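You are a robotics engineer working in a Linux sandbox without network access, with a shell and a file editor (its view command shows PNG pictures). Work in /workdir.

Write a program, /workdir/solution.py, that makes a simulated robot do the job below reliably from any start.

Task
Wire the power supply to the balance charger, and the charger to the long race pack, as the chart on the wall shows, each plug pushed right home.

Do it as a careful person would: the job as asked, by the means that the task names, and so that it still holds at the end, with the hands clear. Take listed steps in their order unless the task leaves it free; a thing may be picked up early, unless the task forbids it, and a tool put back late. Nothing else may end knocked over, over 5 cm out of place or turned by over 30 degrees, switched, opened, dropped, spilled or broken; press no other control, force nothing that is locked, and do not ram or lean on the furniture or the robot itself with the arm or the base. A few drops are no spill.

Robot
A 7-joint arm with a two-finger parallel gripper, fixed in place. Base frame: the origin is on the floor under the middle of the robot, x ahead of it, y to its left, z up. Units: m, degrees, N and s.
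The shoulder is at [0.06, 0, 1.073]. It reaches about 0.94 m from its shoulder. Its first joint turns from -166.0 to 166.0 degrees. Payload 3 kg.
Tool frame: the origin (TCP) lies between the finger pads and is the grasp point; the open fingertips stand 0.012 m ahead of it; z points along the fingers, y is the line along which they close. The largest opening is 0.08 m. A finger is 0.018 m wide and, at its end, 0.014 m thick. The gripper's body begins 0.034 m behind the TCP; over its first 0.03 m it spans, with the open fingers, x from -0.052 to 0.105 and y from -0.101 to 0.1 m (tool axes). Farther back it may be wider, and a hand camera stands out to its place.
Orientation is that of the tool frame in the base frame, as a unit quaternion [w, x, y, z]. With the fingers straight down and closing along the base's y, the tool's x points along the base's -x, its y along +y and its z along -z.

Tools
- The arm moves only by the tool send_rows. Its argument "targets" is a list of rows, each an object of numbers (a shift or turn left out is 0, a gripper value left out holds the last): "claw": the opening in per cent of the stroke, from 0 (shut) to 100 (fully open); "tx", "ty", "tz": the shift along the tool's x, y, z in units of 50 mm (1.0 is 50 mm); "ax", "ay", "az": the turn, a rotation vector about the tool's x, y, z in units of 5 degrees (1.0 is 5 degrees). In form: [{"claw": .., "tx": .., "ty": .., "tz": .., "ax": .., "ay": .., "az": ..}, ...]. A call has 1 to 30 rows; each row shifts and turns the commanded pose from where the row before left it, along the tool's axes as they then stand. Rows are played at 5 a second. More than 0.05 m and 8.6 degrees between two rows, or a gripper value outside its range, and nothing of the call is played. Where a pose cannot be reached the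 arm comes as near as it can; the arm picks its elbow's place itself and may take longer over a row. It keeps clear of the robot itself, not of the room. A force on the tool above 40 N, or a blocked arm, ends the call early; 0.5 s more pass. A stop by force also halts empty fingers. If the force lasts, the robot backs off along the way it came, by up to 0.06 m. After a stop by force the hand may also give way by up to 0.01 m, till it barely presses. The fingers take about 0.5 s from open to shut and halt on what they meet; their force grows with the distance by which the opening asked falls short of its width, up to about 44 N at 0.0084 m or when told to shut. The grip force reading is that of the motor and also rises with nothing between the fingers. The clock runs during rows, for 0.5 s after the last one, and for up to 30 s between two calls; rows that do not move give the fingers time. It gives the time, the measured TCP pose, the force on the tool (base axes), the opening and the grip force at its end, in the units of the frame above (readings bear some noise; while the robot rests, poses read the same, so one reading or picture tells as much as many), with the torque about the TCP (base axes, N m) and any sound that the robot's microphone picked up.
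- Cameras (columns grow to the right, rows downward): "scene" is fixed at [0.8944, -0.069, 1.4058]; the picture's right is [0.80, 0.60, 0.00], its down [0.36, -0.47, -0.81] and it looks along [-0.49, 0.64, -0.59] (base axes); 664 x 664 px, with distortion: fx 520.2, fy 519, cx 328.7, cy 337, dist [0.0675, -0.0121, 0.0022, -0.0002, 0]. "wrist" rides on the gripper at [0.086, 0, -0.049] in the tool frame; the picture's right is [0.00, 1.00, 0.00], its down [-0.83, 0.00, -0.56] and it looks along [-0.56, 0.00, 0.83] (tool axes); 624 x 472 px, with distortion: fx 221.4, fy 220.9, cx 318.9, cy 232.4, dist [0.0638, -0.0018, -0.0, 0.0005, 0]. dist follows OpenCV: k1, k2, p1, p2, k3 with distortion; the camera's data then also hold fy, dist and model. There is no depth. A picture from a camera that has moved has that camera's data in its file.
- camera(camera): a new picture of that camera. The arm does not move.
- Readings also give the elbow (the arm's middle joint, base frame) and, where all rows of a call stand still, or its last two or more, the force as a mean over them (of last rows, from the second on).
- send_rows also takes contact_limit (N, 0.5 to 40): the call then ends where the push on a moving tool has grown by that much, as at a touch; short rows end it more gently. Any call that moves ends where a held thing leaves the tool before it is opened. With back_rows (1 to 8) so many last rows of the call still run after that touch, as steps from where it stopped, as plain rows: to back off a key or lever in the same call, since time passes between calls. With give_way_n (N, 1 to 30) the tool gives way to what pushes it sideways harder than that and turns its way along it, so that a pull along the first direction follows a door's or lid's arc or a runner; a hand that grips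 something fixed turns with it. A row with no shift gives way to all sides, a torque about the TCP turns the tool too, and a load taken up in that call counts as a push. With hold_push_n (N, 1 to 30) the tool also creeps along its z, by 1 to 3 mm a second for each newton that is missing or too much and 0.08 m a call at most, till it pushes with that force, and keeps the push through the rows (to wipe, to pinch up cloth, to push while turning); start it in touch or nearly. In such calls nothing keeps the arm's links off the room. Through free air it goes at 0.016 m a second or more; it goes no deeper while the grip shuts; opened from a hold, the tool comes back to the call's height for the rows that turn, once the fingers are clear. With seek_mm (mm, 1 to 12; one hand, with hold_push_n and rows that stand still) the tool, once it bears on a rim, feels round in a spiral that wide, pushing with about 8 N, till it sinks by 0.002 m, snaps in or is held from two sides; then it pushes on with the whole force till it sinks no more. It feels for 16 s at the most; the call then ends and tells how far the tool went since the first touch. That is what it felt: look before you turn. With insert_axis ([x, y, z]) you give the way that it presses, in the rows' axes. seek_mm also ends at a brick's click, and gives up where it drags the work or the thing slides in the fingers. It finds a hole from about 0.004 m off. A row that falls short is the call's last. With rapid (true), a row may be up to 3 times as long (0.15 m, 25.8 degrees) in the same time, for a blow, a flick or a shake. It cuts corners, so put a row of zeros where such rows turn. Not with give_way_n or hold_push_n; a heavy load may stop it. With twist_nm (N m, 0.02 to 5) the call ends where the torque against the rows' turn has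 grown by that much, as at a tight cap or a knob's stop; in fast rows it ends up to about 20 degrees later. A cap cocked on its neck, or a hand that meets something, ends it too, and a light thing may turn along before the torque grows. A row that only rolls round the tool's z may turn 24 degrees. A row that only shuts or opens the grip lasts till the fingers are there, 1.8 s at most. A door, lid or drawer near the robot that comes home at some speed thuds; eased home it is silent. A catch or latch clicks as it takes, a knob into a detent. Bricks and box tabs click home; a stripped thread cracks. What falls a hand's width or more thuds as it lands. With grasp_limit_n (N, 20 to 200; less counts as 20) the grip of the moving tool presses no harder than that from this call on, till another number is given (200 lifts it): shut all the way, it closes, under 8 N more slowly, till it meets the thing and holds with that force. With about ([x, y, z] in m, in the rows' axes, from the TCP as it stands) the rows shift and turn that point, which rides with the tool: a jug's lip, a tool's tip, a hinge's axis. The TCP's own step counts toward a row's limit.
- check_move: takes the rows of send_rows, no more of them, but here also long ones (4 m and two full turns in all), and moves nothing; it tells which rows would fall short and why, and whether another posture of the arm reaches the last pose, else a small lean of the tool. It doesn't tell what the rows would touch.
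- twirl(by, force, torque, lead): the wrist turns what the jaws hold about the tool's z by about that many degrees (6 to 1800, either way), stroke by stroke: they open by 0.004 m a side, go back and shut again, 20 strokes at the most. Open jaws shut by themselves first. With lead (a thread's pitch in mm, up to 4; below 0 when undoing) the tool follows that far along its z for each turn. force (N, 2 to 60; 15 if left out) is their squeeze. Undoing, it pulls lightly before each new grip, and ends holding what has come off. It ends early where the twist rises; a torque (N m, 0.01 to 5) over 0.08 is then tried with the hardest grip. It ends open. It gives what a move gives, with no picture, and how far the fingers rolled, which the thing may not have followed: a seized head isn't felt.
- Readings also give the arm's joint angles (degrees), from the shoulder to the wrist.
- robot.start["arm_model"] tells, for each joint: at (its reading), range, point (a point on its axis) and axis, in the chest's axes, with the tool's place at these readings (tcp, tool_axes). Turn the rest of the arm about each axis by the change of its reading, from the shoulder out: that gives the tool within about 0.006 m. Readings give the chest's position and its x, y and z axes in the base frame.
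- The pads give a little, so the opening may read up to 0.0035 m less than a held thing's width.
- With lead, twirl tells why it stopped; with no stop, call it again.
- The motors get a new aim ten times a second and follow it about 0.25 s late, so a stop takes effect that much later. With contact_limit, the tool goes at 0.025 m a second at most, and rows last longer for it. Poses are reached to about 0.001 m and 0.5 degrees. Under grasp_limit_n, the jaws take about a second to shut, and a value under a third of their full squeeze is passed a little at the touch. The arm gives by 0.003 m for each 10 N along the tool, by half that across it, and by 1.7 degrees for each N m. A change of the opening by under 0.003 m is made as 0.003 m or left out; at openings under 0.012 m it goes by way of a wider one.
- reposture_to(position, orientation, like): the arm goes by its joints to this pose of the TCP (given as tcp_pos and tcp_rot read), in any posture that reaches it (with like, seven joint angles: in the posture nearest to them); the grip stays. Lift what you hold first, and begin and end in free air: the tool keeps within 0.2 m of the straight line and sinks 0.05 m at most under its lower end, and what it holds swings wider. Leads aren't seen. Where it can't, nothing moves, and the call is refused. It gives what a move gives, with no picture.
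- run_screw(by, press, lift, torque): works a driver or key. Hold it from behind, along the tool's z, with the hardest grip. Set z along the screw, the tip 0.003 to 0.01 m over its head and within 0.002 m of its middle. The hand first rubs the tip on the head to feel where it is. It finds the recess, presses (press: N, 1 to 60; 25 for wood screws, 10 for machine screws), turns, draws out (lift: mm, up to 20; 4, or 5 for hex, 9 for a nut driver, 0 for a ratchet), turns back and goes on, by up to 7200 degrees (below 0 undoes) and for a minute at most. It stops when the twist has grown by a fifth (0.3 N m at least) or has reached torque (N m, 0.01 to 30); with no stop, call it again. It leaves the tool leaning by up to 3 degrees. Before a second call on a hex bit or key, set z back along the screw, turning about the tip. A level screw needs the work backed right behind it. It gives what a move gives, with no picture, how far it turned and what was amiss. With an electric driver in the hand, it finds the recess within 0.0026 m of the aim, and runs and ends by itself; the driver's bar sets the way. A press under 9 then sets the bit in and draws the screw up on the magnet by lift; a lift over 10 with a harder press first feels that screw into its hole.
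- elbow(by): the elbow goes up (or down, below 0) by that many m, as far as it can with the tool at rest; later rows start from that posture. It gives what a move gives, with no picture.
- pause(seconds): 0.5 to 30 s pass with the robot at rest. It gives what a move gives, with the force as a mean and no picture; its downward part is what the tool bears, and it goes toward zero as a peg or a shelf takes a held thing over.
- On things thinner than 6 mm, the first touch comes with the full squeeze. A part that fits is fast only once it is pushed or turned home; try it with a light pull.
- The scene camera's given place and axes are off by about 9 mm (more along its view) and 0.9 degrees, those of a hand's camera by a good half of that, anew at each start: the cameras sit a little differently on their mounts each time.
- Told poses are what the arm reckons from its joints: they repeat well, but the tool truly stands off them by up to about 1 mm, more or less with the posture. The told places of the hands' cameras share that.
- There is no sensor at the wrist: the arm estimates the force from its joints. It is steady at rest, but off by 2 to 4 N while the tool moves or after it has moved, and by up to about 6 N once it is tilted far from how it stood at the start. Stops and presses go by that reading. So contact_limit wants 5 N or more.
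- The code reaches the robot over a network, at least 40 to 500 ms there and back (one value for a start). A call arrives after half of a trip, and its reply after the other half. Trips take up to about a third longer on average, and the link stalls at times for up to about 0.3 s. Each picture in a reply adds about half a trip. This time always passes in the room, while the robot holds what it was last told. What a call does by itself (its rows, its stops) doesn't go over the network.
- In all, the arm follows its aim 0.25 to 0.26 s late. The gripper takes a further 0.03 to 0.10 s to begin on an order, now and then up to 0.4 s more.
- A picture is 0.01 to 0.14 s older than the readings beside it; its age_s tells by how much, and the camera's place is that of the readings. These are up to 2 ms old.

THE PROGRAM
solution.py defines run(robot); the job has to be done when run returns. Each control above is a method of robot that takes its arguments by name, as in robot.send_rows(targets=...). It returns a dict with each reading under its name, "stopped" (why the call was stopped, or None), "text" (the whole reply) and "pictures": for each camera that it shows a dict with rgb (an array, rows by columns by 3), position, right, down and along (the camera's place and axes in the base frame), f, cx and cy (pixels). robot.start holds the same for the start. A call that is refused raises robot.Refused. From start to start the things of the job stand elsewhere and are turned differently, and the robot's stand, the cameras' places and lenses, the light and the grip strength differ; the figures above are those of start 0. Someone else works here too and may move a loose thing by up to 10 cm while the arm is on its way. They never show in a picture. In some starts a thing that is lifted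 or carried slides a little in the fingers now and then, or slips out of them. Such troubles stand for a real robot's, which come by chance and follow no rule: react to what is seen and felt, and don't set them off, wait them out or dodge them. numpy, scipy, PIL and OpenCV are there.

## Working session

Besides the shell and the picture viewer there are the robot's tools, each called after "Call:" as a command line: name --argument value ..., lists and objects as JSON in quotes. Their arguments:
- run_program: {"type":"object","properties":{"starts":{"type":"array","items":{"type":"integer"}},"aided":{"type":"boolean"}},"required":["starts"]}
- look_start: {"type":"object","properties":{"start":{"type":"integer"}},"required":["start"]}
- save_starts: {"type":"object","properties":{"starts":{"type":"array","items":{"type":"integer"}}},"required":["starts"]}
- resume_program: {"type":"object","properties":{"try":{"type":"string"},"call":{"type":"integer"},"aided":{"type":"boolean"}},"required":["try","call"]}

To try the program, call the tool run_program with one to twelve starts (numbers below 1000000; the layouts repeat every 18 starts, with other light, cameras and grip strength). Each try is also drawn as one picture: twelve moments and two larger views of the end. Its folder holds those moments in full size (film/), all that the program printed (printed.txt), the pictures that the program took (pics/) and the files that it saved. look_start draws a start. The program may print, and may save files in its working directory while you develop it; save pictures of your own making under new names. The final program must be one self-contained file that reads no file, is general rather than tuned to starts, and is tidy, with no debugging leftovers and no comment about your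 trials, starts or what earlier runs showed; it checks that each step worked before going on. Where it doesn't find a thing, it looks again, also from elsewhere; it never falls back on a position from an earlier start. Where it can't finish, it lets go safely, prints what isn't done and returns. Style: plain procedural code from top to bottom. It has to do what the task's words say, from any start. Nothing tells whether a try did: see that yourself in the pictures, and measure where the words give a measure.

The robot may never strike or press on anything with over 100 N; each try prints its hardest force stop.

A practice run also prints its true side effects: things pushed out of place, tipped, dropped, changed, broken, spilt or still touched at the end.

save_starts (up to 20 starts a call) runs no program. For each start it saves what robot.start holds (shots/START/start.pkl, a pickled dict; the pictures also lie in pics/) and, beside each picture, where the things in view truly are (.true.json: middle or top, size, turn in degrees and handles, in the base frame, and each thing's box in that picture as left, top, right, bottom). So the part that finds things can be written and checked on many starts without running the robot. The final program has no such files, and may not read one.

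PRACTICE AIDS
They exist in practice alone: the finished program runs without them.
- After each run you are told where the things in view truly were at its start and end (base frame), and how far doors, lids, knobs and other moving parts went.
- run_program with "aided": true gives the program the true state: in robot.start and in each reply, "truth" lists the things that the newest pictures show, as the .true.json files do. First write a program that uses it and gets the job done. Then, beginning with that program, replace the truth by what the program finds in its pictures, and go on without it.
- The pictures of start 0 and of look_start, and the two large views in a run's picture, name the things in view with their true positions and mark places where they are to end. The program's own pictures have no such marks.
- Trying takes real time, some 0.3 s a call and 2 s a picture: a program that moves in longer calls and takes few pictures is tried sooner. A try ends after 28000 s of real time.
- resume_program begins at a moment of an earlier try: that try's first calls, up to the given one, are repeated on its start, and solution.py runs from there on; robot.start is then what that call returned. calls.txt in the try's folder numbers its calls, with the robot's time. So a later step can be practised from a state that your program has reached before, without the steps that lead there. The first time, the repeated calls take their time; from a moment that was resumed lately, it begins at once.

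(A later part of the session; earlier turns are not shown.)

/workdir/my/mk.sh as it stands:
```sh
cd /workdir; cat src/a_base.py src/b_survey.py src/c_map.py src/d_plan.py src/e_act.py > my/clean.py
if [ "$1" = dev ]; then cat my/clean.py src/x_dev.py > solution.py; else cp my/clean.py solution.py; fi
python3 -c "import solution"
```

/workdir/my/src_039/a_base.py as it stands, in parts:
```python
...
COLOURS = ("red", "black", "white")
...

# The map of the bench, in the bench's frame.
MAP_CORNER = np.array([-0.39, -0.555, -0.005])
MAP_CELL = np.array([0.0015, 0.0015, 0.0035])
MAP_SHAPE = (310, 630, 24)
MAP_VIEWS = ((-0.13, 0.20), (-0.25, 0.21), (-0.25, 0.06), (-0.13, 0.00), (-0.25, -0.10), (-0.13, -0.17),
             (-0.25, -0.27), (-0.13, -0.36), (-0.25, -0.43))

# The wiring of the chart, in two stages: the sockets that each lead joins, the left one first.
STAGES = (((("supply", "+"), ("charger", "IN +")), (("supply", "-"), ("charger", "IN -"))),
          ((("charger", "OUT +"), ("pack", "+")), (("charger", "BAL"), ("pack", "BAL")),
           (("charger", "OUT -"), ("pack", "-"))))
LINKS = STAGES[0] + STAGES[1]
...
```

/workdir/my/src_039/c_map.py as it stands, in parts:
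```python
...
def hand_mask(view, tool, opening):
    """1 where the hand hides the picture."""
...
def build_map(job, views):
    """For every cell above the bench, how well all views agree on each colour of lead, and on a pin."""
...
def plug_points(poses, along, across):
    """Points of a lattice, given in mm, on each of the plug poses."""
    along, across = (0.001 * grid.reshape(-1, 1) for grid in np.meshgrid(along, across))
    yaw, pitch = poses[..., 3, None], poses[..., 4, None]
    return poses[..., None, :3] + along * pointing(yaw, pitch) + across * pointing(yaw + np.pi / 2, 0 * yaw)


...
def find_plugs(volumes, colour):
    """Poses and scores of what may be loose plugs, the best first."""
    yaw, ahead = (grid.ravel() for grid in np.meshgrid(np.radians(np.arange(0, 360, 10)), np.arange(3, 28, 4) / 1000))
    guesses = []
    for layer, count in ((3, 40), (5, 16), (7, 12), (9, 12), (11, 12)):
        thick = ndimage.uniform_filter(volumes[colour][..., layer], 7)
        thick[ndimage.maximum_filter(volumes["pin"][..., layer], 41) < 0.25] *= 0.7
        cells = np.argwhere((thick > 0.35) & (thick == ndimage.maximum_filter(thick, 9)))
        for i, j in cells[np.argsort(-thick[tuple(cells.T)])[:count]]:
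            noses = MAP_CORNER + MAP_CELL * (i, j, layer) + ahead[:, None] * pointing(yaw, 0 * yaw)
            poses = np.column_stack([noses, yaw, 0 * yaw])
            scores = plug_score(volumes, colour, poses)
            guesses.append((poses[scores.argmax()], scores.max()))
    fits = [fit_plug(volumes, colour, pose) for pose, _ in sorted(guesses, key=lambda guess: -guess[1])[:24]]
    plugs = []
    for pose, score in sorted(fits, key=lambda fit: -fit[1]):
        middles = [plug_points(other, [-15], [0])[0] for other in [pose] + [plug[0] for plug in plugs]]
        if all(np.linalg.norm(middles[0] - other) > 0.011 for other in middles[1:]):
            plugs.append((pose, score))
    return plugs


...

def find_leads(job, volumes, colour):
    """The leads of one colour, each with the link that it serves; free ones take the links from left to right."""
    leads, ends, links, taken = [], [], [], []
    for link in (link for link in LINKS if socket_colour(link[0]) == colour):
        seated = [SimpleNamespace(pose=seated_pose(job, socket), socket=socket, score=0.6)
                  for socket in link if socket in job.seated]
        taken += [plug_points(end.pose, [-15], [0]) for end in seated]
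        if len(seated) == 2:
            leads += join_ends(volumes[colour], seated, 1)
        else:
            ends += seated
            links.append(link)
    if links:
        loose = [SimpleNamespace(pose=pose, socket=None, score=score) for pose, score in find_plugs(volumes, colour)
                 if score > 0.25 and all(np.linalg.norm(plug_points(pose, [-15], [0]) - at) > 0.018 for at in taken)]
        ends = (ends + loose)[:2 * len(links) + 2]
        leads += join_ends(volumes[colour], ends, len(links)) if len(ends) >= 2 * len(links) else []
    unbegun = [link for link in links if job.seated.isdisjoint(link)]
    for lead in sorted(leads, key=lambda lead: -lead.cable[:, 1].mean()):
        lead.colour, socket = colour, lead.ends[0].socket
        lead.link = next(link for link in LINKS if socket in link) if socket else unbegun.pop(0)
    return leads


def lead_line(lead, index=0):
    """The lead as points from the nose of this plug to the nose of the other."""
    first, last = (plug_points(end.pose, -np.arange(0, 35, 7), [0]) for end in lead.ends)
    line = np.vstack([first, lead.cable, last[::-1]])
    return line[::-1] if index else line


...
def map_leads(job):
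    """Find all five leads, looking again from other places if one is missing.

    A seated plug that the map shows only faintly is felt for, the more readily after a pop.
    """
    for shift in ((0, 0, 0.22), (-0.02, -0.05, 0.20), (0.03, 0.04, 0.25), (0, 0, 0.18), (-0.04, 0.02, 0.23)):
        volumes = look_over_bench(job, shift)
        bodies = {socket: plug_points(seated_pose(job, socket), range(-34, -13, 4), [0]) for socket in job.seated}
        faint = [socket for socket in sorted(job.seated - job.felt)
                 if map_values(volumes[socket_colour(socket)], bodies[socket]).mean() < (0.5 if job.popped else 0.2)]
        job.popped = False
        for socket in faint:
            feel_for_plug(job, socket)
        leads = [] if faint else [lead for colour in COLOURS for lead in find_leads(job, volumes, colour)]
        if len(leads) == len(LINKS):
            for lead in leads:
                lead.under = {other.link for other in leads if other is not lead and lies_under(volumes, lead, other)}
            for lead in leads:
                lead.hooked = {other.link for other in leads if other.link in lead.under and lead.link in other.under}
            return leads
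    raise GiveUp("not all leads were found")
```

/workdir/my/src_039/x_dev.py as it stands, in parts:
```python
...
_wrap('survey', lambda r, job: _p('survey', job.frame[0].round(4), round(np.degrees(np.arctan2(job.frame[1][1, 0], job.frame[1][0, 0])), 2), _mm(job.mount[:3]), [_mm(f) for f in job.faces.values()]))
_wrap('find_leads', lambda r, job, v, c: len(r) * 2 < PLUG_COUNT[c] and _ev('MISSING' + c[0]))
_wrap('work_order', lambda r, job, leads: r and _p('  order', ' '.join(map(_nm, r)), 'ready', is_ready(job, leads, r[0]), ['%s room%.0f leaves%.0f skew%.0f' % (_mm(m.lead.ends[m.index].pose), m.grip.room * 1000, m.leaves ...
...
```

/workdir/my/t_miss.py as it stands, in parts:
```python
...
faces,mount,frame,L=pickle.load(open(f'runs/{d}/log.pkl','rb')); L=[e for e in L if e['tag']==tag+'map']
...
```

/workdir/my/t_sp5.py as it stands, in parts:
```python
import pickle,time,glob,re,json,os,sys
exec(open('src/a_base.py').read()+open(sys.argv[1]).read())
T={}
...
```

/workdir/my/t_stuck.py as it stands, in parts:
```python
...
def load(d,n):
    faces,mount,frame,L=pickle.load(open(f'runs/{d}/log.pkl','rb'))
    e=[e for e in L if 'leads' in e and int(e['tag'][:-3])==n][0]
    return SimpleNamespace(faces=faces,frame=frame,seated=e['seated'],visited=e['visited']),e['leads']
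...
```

View /workdir/my/z.png

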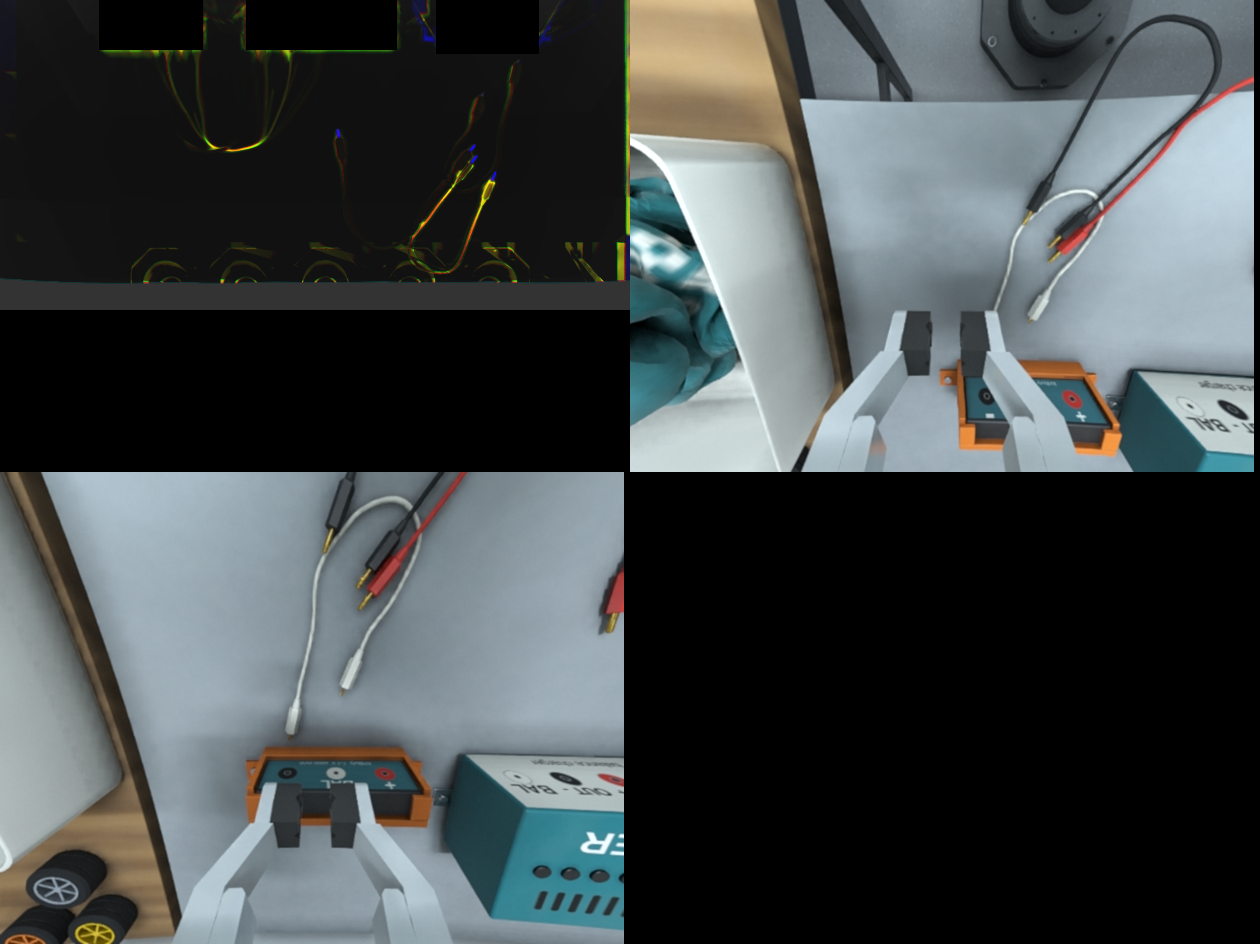

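```bash
cd /workdir && cat > my/t_ext.py <<'E'
exec(open('my/lg.py').read()+open('src/c_map.py').read()+open('src/d_plan.py').read())
import os
R=[]
for d in sorted(glob.glob('runs/03[2-9]_*')+glob.glob('runs/04*')):
    if not os.path.exists(d+'/log.pkl'): continue
    L=pickle.load(open(d+'/log.pkl','rb'))[3]
    for e in L:
        for l in e.get('leads',[]):
            n=lead_line(l); R.append((n[:,1].min(),min(plug_points(x.pose,[10,-30],[0])[:,1].min() for x in l.ends),n[:,1].max(),n[:,0].min(),l.cost,min(x.score for x in l.ends),d[5:],e['tag'],l.colour))
print(len(R))
for r in sorted(R)[:28]: print(np.round(r[:6],3),r[6:])
print('left'); 
for r in sorted(R,key=lambda r:-r[2])[:4]: print(np.round(r[:6],3),r[6:])
print('cost')
for r in sorted(R,key=lambda r:-r[4])[:25]: print(np.round(r[:6],3),r[6:])
print('score')
for r in sorted(R,key=lambda r:r[5])[:25]: print(np.round(r[:6],3),r[6:])
E
python3 my/t_ext.py
```

```text
5550
[-0.581 -0.551 -0.542 -0.278 35.877  0.44 ] ('038_start1033', '7map', 'black')
[-0.579 -0.55  -0.542 -0.277 34.606  0.407] ('038_start1033', '9map', 'black')
[-0.575 -0.55  -0.542 -0.277 33.509  0.404] ('038_start1033', '10map', 'black')
[-0.574 -0.55  -0.544 -0.277 33.373  0.436] ('038_start1033', '6map', 'black')
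[-0.574 -0.555 -0.546 -0.278 29.421  0.403] ('039_start311', '9map', 'black')
[-0.568 -0.546 -0.529 -0.274 31.778  0.449] ('038_start302', '8map', 'black')
[-0.555 -0.555 -0.532 -0.278 35.73   0.406] ('038_start1033', '8map', 'black')
[-0.555 -0.551 -0.542 -0.273 22.591  0.326] ('040_start351', '8map', 'black')
[-0.555 -0.551 -0.542 -0.274 21.659  0.319] ('040_start351', '9map', 'black')
[-0.539 -0.444 -0.375 -0.295  8.717  0.73 ] ('039_start331', '11map', 'white')
[-0.538 -0.471 -0.345 -0.257 11.926  0.74 ] ('039_start1033', '10map', 'white')
[-0.538 -0.471 -0.345 -0.256 12.389  0.707] ('039_start1033', '9map', 'white')
[-0.538 -0.47  -0.345 -0.257 11.254  0.714] ('039_start1033', '11map', 'white')
[-0.537 -0.445 -0.375 -0.294  8.978  0.647] ('039_start331', '10map', 'white')
[-0.537 -0.454 -0.382 -0.315  8.879  0.697] ('039_start313', '10map', 'white')
[-0.537 -0.444 -0.375 -0.294  8.846  0.695] ('039_start331', '12map', 'white')
[-0.537 -0.455 -0.382 -0.315  9.624  0.67 ] ('039_start313', '9map', 'white')
[-0.536 -0.454 -0.382 -0.315  9.045  0.688] ('039_start313', '11map', 'white')
[-0.524 -0.435 -0.372 -0.303  8.847  0.719] ('039_start349', '10map', 'white')
[-0.524 -0.436 -0.372 -0.302  9.176  0.73 ] ('039_start349', '11map', 'white')
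[-0.523 -0.434 -0.372 -0.303  9.699  0.717] ('039_start349', '12map', 'white')
[-0.523 -0.435 -0.375 -0.308  8.886  0.706] ('039_start349', '9map', 'white')
[-0.522 -0.456 -0.341 -0.264  8.061  0.74 ] ('037_start241', '10map', 'white')
[-0.522 -0.456 -0.341 -0.263  9.021  0.738] ('037_start241', '8map', 'white')
[-0.522 -0.456 -0.341 -0.263  8.332  0.727] ('037_start241', '9map', 'white')
[-0.522 -0.456 -0.341 -0.264  8.934  0.734] ('037_start241', '6map', 'white')
[-0.521 -0.456 -0.341 -0.264  9.096  0.725] ('037_start241', '7map', 'white')
[-0.509 -0.437 -0.365 -0.203  8.274  0.712] ('040_start351', '16map', 'white')
left
[ 0.183  0.18   0.313 -0.294  6.884  0.849] ('040_start354', '4map', 'red')
[ 0.183  0.179  0.313 -0.293  6.505  0.862] ('038_start300', '3map', 'red')
[ 0.183  0.179  0.313 -0.293  6.653  0.847] ('032_start120', '1map', 'red')
[ 0.184  0.18   0.313 -0.292  6.783  0.861] ('038_start300', '5map', 'red')
cost
[-0.297 -0.297 -0.105 -0.073 45.877  0.6  ] ('036_start229', '22map', 'red')
[-0.305 -0.297 -0.106 -0.149 40.91   0.6  ] ('032_start127', '18map', 'red')
[-0.328 -0.338 -0.207 -0.061 36.472  0.343] ('032_start117', '14map', 'red')
[-0.581 -0.551 -0.542 -0.278 35.877  0.44 ] ('038_start1033', '7map', 'black')
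[-0.555 -0.555 -0.532 -0.278 35.73   0.406] ('038_start1033', '8map', 'black')
[-0.579 -0.55  -0.542 -0.277 34.606  0.407] ('038_start1033', '9map', 'black')
[-0.575 -0.55  -0.542 -0.277 33.509  0.404] ('038_start1033', '10map', 'black')
[-0.574 -0.55  -0.544 -0.277 33.373  0.436] ('038_start1033', '6map', 'black')
[-0.416 -0.425 -0.261 -0.239 32.338  0.425] ('035_start117', '13map', 'white')
[-0.568 -0.546 -0.529 -0.274 31.778  0.449] ('038_start302', '8map', 'black')
[-0.574 -0.555 -0.546 -0.278 29.421  0.403] ('039_start311', '9map', 'black')
[-0.416 -0.425 -0.261 -0.223 27.593  0.431] ('035_start117', '15map', 'white')
[-0.376 -0.383 -0.207 -0.389 23.88   0.801] ('039_start331', '10map', 'black')
[-0.439 -0.37  -0.252 -0.315 23.779  0.597] ('039_start311', '10map', 'black')
[-0.419 -0.386 -0.337 -0.349 23.384  0.758] ('038_start303', '15map', 'black')
[-0.364 -0.296 -0.184 -0.353 22.828  0.598] ('038_start1013', '7map', 'black')
[-0.422 -0.386 -0.339 -0.374 22.638  0.733] ('038_start303', '14map', 'black')
[-0.555 -0.551 -0.542 -0.273 22.591  0.326] ('040_start351', '8map', 'black')
[-0.37  -0.296 -0.185 -0.353 22.497  0.608] ('038_start1013', '8map', 'black')
[-0.318 -0.324 -0.172 -0.357 22.479  0.711] ('039_start338', '8map', 'black')
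[-0.319 -0.325 -0.171 -0.356 22.434  0.725] ('039_start338', '11map', 'black')
[-0.416 -0.425 -0.261 -0.223 22.312  0.427] ('035_start117', '14map', 'white')
[-0.369 -0.296 -0.185 -0.353 22.082  0.589] ('038_start1013', '6map', 'black')
[-0.555 -0.551 -0.542 -0.274 21.659  0.319] ('040_start351', '9map', 'black')
[-0.342 -0.345 -0.217 -0.351 21.467  0.705] ('037_start243', '8map', 'black')
score
[-0.396 -0.396 -0.184 -0.179 14.797  0.302] ('040_start351', '7map', 'white')
[-0.555 -0.551 -0.542 -0.274 21.659  0.319] ('040_start351', '9map', 'black')
[-0.555 -0.551 -0.542 -0.273 22.591  0.326] ('040_start351', '8map', 'black')
[-0.328 -0.338 -0.207 -0.061 36.472  0.343] ('032_start117', '14map', 'red')
[-0.358 -0.359 -0.267 -0.19  14.811  0.362] ('040_start342', '2map', 'white')
[-0.372 -0.342 -0.258 -0.182 14.493  0.384] ('039_start338', '10map', 'white')
[-0.358 -0.359 -0.267 -0.191 14.088  0.387] ('040_start342', '1map', 'white')
[-0.574 -0.555 -0.546 -0.278 29.421  0.403] ('039_start311', '9map', 'black')
[-0.575 -0.55  -0.542 -0.277 33.509  0.404] ('038_start1033', '10map', 'black')
[-0.555 -0.555 -0.532 -0.278 35.73   0.406] ('038_start1033', '8map', 'black')
[-0.579 -0.55  -0.542 -0.277 34.606  0.407] ('038_start1033', '9map', 'black')
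[-0.388 -0.39  -0.28  -0.215 14.155  0.407] ('040_start351', '10map', 'white')
[-0.372 -0.344 -0.258 -0.197 15.792  0.421] ('039_start338', '3map', 'white')
[-0.373 -0.345 -0.258 -0.196 16.2    0.423] ('039_start338', '1map', 'white')
[-0.358 -0.359 -0.267 -0.192 13.977  0.424] ('040_start342', '3map', 'white')
[-0.416 -0.425 -0.261 -0.239 32.338  0.425] ('035_start117', '13map', 'white')
[-0.416 -0.425 -0.261 -0.223 22.312  0.427] ('035_start117', '14map', 'white')
[-0.416 -0.425 -0.261 -0.223 27.593  0.431] ('035_start117', '15map', 'white')
[-0.054  0.031  0.08  -0.331 14.306  0.433] ('038_start1006', '4map', 'black')
[-0.372 -0.345 -0.258 -0.196 14.988  0.433] ('039_start338', '8map', 'white')
[-0.372 -0.345 -0.258 -0.196 14.439  0.433] ('039_start338', '5map', 'white')
[-0.574 -0.55  -0.544 -0.277 33.373  0.436] ('038_start1033', '6map', 'black')
[-0.581 -0.551 -0.542 -0.278 35.877  0.44 ] ('038_start1033', '7map', 'black')
[-0.373 -0.345 -0.258 -0.196 13.702  0.44 ] ('039_start338', '7map', 'white')
[-0.372 -0.345 -0.257 -0.196 15.578  0.448] ('039_start338', '4map', 'white')
```

```bash
cd /workdir && python3 - <<'E'
import re
s=open('src/c_map.py').read()
s=s.replace("""        thick[ndimage.maximum_filter(volumes["pin"][..., layer], 41) < 0.25] *= 0.7
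""","""        thick[ndimage.maximum_filter(volumes["pin"][..., layer], 41) < 0.25] *= 0.7
        thick[:, :round(MAP_RIM / MAP_CELL[1])] = 0
""")
open('src/c_map.py','w').write(s)
s=open('src/a_base.py').read()
s=s.replace("""# The map of the bench, in the bench's frame.
""","""# The map of the bench, in the bench's frame. Its right rim shows the next table's edge; no plug is sought there.
""").replace("MAP_SHAPE = (310, 630, 24)\n","MAP_SHAPE = (310, 630, 24)\nMAP_RIM = 0.035\n")
open('src/a_base.py','w').write(s)
E
for a in "040_start351 8" "040_start351 9" "039_start311 9" "038_start302 8"; do echo $a; python3 my/t_miss.py $a black "np.array([-0.2,-0.40])"; cp my/z.png "my/z_${a// /_}.png"; done; python3 - <<'E'
import cv2,numpy as np,glob
fs=sorted(glob.glob('/workdir/my/z_0*.png'));print(fs)
ims=[cv2.imread(f)[:472] for f in fs]
cv2.imwrite('/workdir/my/z.png',np.vstack(ims[:3]))
E
rm my/z_0*
```

```text
040_start351 8
[([-198.0, -349.0, 6.0, 335.0, 0.0], 0.7), ([-171.0, -317.0, 6.0, 319.0, 0.0], 0.46), ([-5.0, -45.0, 6.0, 271.0, 0.0], 0.06), ([-9.0, 127.0, 20.0, 4.0, 0.0], -0.01), ([-289.0, -478.0, 30.0, 268.0, 0.0], -0.03)]
[12, 16]
[]
040_start351 9
[([-198.0, -349.0, 6.0, 335.0, 0.0], 0.72), ([-171.0, -317.0, 6.0, 319.0, 0.0], 0.47), ([-5.0, -45.0, 5.0, 270.0, -5.0], 0.07), ([-15.0, 132.0, 20.0, 98.0, 0.0], -0.01), ([-285.0, -473.0, 34.0, 19.0, 0.0], -0.02)]
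[11, 16]
[]
039_start311 9
[([-218.0, -252.0, 6.0, 56.0, 0.0], 0.66), ([-160.0, -348.0, 5.0, 48.0, 4.0], 0.37), ([-233.0, -278.0, 6.0, 51.0, 0.0], 0.14), ([-4.0, 152.0, 6.0, 270.0, -5.0], 0.1), ([-5.0, -45.0, 6.0, 271.0, 0.0], 0.09), ([-236.0, -279.0, 13.0, 258.0, -13.0], 0.01)]
[13, 19]
[]
038_start302 8
[([-254.0, -356.0, 6.0, 287.0, 0.0], 0.78), ([-161.0, -268.0, 6.0, 306.0, 0.0], 0.28), ([-0.0, 113.0, 40.0, -1.0, -0.0], 0.28), ([-309.0, -532.0, 34.0, 204.0, 0.0], 0.14), ([-5.0, -46.0, 6.0, 271.0, 0.0], 0.07), ([-0.0, 129.0, 16.0, 2.0, 0.0], 0.03), ([-0.0, 124.0, 26.0, 1.0, 0.0], 0.02)]
[13, 20]
[]
['/workdir/my/z_038_start302_8.png', '/workdir/my/z_039_start311_9.png', '/workdir/my/z_040_start351_8.png', '/workdir/my/z_040_start351_9.png']
```

View /workdir/my/z.png

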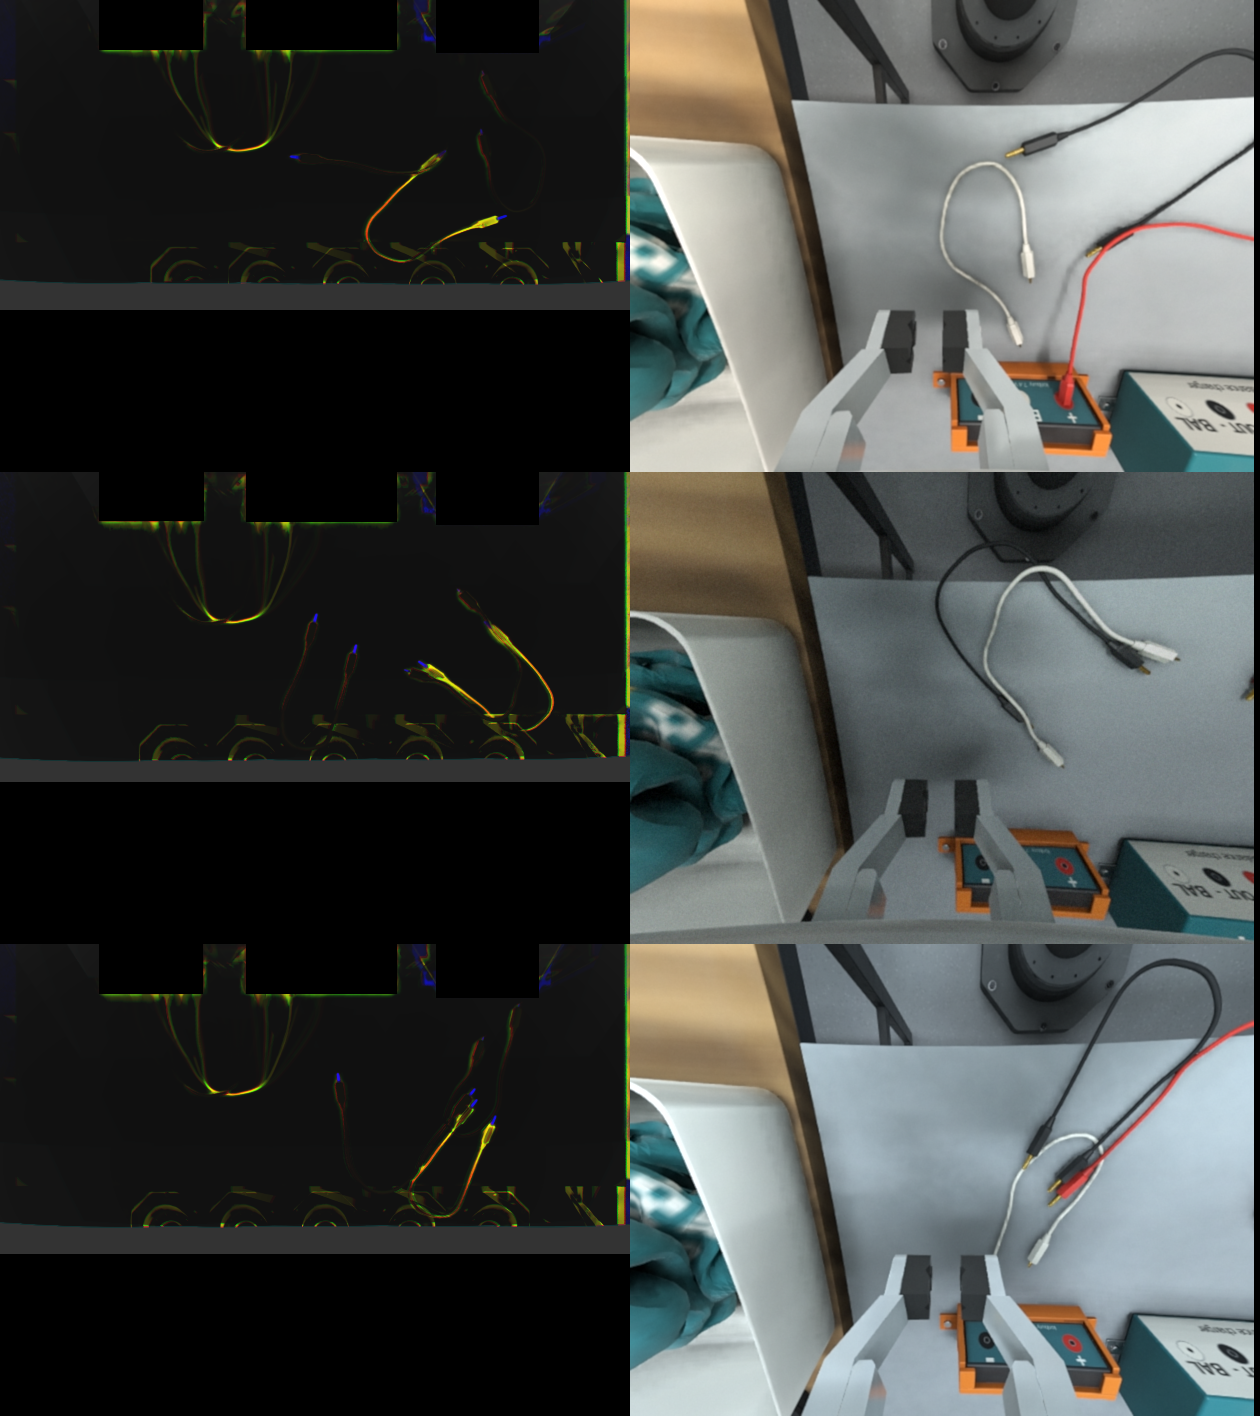

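```bash
cd /workdir && grep -c MISSING runs/0[34]*/dev.txt | grep -v ':0' ; cat > my/t_miss2.py <<'E'
exec(open('my/lg.py').read()+open('src/c_map.py').read()+open('src/d_plan.py').read())
import os,collections
for d in sorted(glob.glob('runs/03[2-9]_*')+glob.glob('runs/04*')):
    if not os.path.exists(d+'/log.pkl') or 'MISSING' not in open(d+'/dev.txt').read() or d.endswith('038_start1033'): continue
    faces,mount,frame,LL=pickle.load(open(d+'/log.pkl','rb'))
    cnt=collections.Counter(e['tag'] for e in LL if e['tag'].endswith('map'))
    for tag,n in cnt.items():
        if n<=9: continue
        L=[e for e in LL if e['tag']==tag]
        for e in L: e['view'].rgb=cv2.imdecode(e['view'].rgb,1); e['view'].hidden=hand_mask(e['view'],e['tool'],e['w'])
        job=SimpleNamespace(faces=faces,frame=frame,seated=L[-1]['seated'],visited=[])
        bad=None
        for k in range(0,len(L),9):
            V=build_map(job,[e['view'] for e in L[k:k+9]])
            for c in bad or COLOURS:
                f=find_leads(job,V,c)
                if bad or len(f)<dict(red=2,black=2,white=1)[c]:
                    print(d[5:],tag,k,c,[((p*[1000,1000,1000,57,57]).round().astype(int).tolist(),round(float(s),2)) for p,s in find_plugs(V,c)[:4]],[round(l.cost) for l in f],flush=True); bad=bad or [c]
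E
timeout 550 python3 my/t_miss2.py
```

```text
runs/031_start103/dev.txt:2
runs/032_start117/dev.txt:9
runs/035_start117/dev.txt:2
runs/040_start351/dev.txt:2
032_start117 14map 0 red [([-153, 52, 6, 269, 0], 0.18), ([-14, -320, 31, 263, -6], 0.13), ([9, -210, 8, 8, -13], 0.06)] [8]
032_start117 14map 0 black [([-164, -261, 6, 345, 0], 0.88), ([-191, -340, 6, 339, 0], 0.75), ([-5, -50, 6, 271, 0], 0.06), ([-6, -26, 34, 71, 0], -0.04)] [11, 14]
032_start117 14map 0 white [([-147, -137, 6, 51, 0], 0.79), ([-127, -415, 6, 334, 0], 0.66), ([-4, 90, 37, 289, 0], 0.08), ([-283, 363, 6, 82, 0], 0.01)] [8]
032_start117 14map 9 red [([-153, 52, 6, 269, 0], 0.18), ([-16, -315, 38, 254, -7], 0.12), ([-4, 194, 20, 77, 0], 0.05), ([-2, 163, 34, 357, 0], 0.04)] [9]
032_start117 14map 18 red [([-151, 49, 6, 271, 0], 0.17), ([-10, -315, 30, 273, 0], 0.15)] [8]
032_start117 14map 27 red [([-10, -311, 16, 87, 0], 0.37), ([-9, -328, 12, 272, 0], 0.34), ([-10, -318, 26, 270, 0], 0.31), ([-153, 52, 6, 269, 0], 0.18)] [9, 36]
032_start117 15map 0 red [([-153, 51, 6, 269, 0], 0.18), ([-15, -320, 34, 261, 0], 0.12), ([7, -209, 8, 10, -13], 0.06)] [8]
032_start117 15map 0 black [([-186, -265, 6, 352, 0], 0.87), ([-190, -340, 6, 344, 0], 0.76), ([-2, -37, 40, 0, 0], 0.27), ([-5, -49, 6, 271, 0], 0.06)] [12, 18]
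032_start117 15map 0 white [([-170, -181, 6, 43, 0], 0.77), ([-127, -414, 6, 335, 0], 0.66), ([-282, -353, 6, 284, 0], 0.16), ([-281, -279, 2, 279, 0], 0.13)] [8]
032_start117 15map 9 red [([-153, 52, 6, 269, 0], 0.18), ([-19, -322, 36, 250, -9], 0.1), ([-4, 193, 20, 77, 0], 0.05), ([-2, 163, 34, 0, 0], 0.04)] [9]
032_start117 15map 18 red [([-151, 49, 6, 271, 0], 0.16), ([-10, -315, 30, 271, 0], 0.16)] [8]
032_start117 15map 27 red [([-10, -311, 16, 86, 0], 0.37), ([-10, -320, 24, 271, 0], 0.3), ([-155, 91, 6, 97, 0], 0.16), ([0, 163, 34, 0, 0], 0.12)] [8]
032_start117 15map 36 red [([-3, 154, 41, 2, 0], 0.2), ([-153, 51, 6, 269, 0], 0.18), ([-10, -320, 20, 271, 0], 0.18), ([-13, -303, 23, 96, 0], 0.16)] [9]
035_start117 16map 0 white [([14, -424, 30, 10, 0], 0.19), ([14, -422, 12, 158, 0], 0.18), ([25, -424, 12, 24, 0], 0.16), ([13, -426, 6, 62, 0], 0.13)] []
035_start117 16map 9 white [([-202, -283, 6, 335, 0], 0.83), ([-127, -380, 9, 272, 0], 0.72), ([25, -240, 6, 246, 0], 0.18), ([-288, -243, 6, 154, 0], 0.15)] [10]
040_start351 7map 0 white [([-54, -185, 6, 38, 0], 0.66), ([-16, -396, 6, 0, 0], 0.24), ([-4, 91, 37, 289, 0], 0.03), ([-283, 364, 6, 87, 0], 0.03)] []
040_start351 7map 9 white [([-53, -184, 6, 39, 0], 0.69), ([-16, -396, 6, 0, 0], 0.3), ([-5, 103, 37, 85, 0], 0.12), ([-304, -512, 26, 90, 0], 0.07)] [15]
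```

```bash
cd /workdir && python3 - <<'E'
s=open('src/c_map.py').read()
s=s.replace("def find_leads(job, volumes, colour):","def find_leads(job, volumes, colour, least):")
s=s.replace("""                 if score > 0.25 and all(np.linalg.norm(plug_points(pose, [-15], [0]) - at) > 0.018 for at in taken)]""",
"""                 if score > least and all(np.linalg.norm(plug_points(pose, [-15], [0]) - at) > 0.018 for at in taken)]""")
s=s.replace("""    for shift in ((0, 0, 0.22), (-0.02, -0.05, 0.20), (0.03, 0.04, 0.25), (0, 0, 0.18), (-0.04, 0.02, 0.23)):
""","""    for shift, least in MAP_LOOKS:
""")
s=s.replace("for lead in find_leads(job, volumes, colour)]","for lead in find_leads(job, volumes, colour, least)]")
open('src/c_map.py','w').write(s)
s=open('src/a_base.py').read()
s=s.replace("""             (-0.25, -0.27), (-0.13, -0.36), (-0.25, -0.43))
""","""             (-0.25, -0.27), (-0.13, -0.36), (-0.25, -0.43))

# The looks that are taken until all leads are found: how those views are moved, and the least score of a plug.
MAP_LOOKS = (((0, 0, 0.22), 0.25), ((-0.02, -0.05, 0.20), 0.25), ((0.03, 0.04, 0.25), 0.2), ((0, 0, 0.18), 0.15),
             ((-0.04, 0.02, 0.23), 0.1))
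""")
open('src/a_base.py','w').write(s)
s=open('src/x_dev.py').read()
s=s.replace("lambda r, job, v, c: len(r)","lambda r, job, v, c, k: len(r)")
open('src/x_dev.py','w').write(s)
E
sed -i 's/find_leads(job,V,c)/find_leads(job,V,c,0.25)/' my/t_miss.py my/t_miss2.py
grep -n 'find_leads' my/replay.py my/resume.py src/*.py | cut -c1-160; diff -r my/src_039 src; sh my/mk.sh dev; awk 'length>120' my/clean.py
```

```text
my/replay.py:29:            vol=build_map(job,vs); leads=[l for c in COLOURS for l in find_leads(job,vol,c)]
src/c_map.py:199:def find_leads(job, volumes, colour, least):
src/c_map.py:274:        leads = [] if faint else [lead for colour in COLOURS for lead in find_leads(job, volumes, colour, least)]
src/x_dev.py:59:_wrap('find_leads', lambda r, job, v, c, k: len(r) * 2 < PLUG_COUNT[c] and _ev('MISSING' + c[0]))
diff -r my/src_039/a_base.py src/a_base.py
57c57
< # The map of the bench, in the bench's frame.
---
> # The map of the bench, in the bench's frame. Its right rim shows the next table's edge; no plug is sought there.
60a61
> MAP_RIM = 0.035
62a64,67
> 
> # The looks that are taken until all leads are found: how those views are moved, and the least score of a plug.
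> MAP_LOOKS = (((0, 0, 0.22), 0.25), ((-0.02, -0.05, 0.20), 0.25), ((0.03, 0.04, 0.25), 0.2), ((0, 0, 0.18), 0.15),
>              ((-0.04, 0.02, 0.23), 0.1))
diff -r my/src_039/c_map.py src/c_map.py
113a114
>         thick[:, :round(MAP_RIM / MAP_CELL[1])] = 0
198c199
< def find_leads(job, volumes, colour):
---
> def find_leads(job, volumes, colour, least):
212c213
<                  if score > 0.25 and all(np.linalg.norm(plug_points(pose, [-15], [0]) - at) > 0.018 for at in taken)]
---
>                  if score > least and all(np.linalg.norm(plug_points(pose, [-15], [0]) - at) > 0.018 for at in taken)]
265c266
<     for shift in ((0, 0, 0.22), (-0.02, -0.05, 0.20), (0.03, 0.04, 0.25), (0, 0, 0.18), (-0.04, 0.02, 0.23)):
---
>     for shift, least in MAP_LOOKS:
273c274
<         leads = [] if faint else [lead for colour in COLOURS for lead in find_leads(job, volumes, colour)]
---
>         leads = [] if faint else [lead for colour in COLOURS for lead in find_leads(job, volumes, colour, least)]
diff -r my/src_039/x_dev.py src/x_dev.py
59c59
< _wrap('find_leads', lambda r, job, v, c: len(r) * 2 < PLUG_COUNT[c] and _ev('MISSING' + c[0]))
---
> _wrap('find_leads', lambda r, job, v, c, k: len(r) * 2 < PLUG_COUNT[c] and _ev('MISSING' + c[0]))
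```

```bash
cd /workdir && sed -i 's/find_leads(job,vol,c)/find_leads(job,vol,c,0.25)/' my/replay.py
```

```text
(no output)
```

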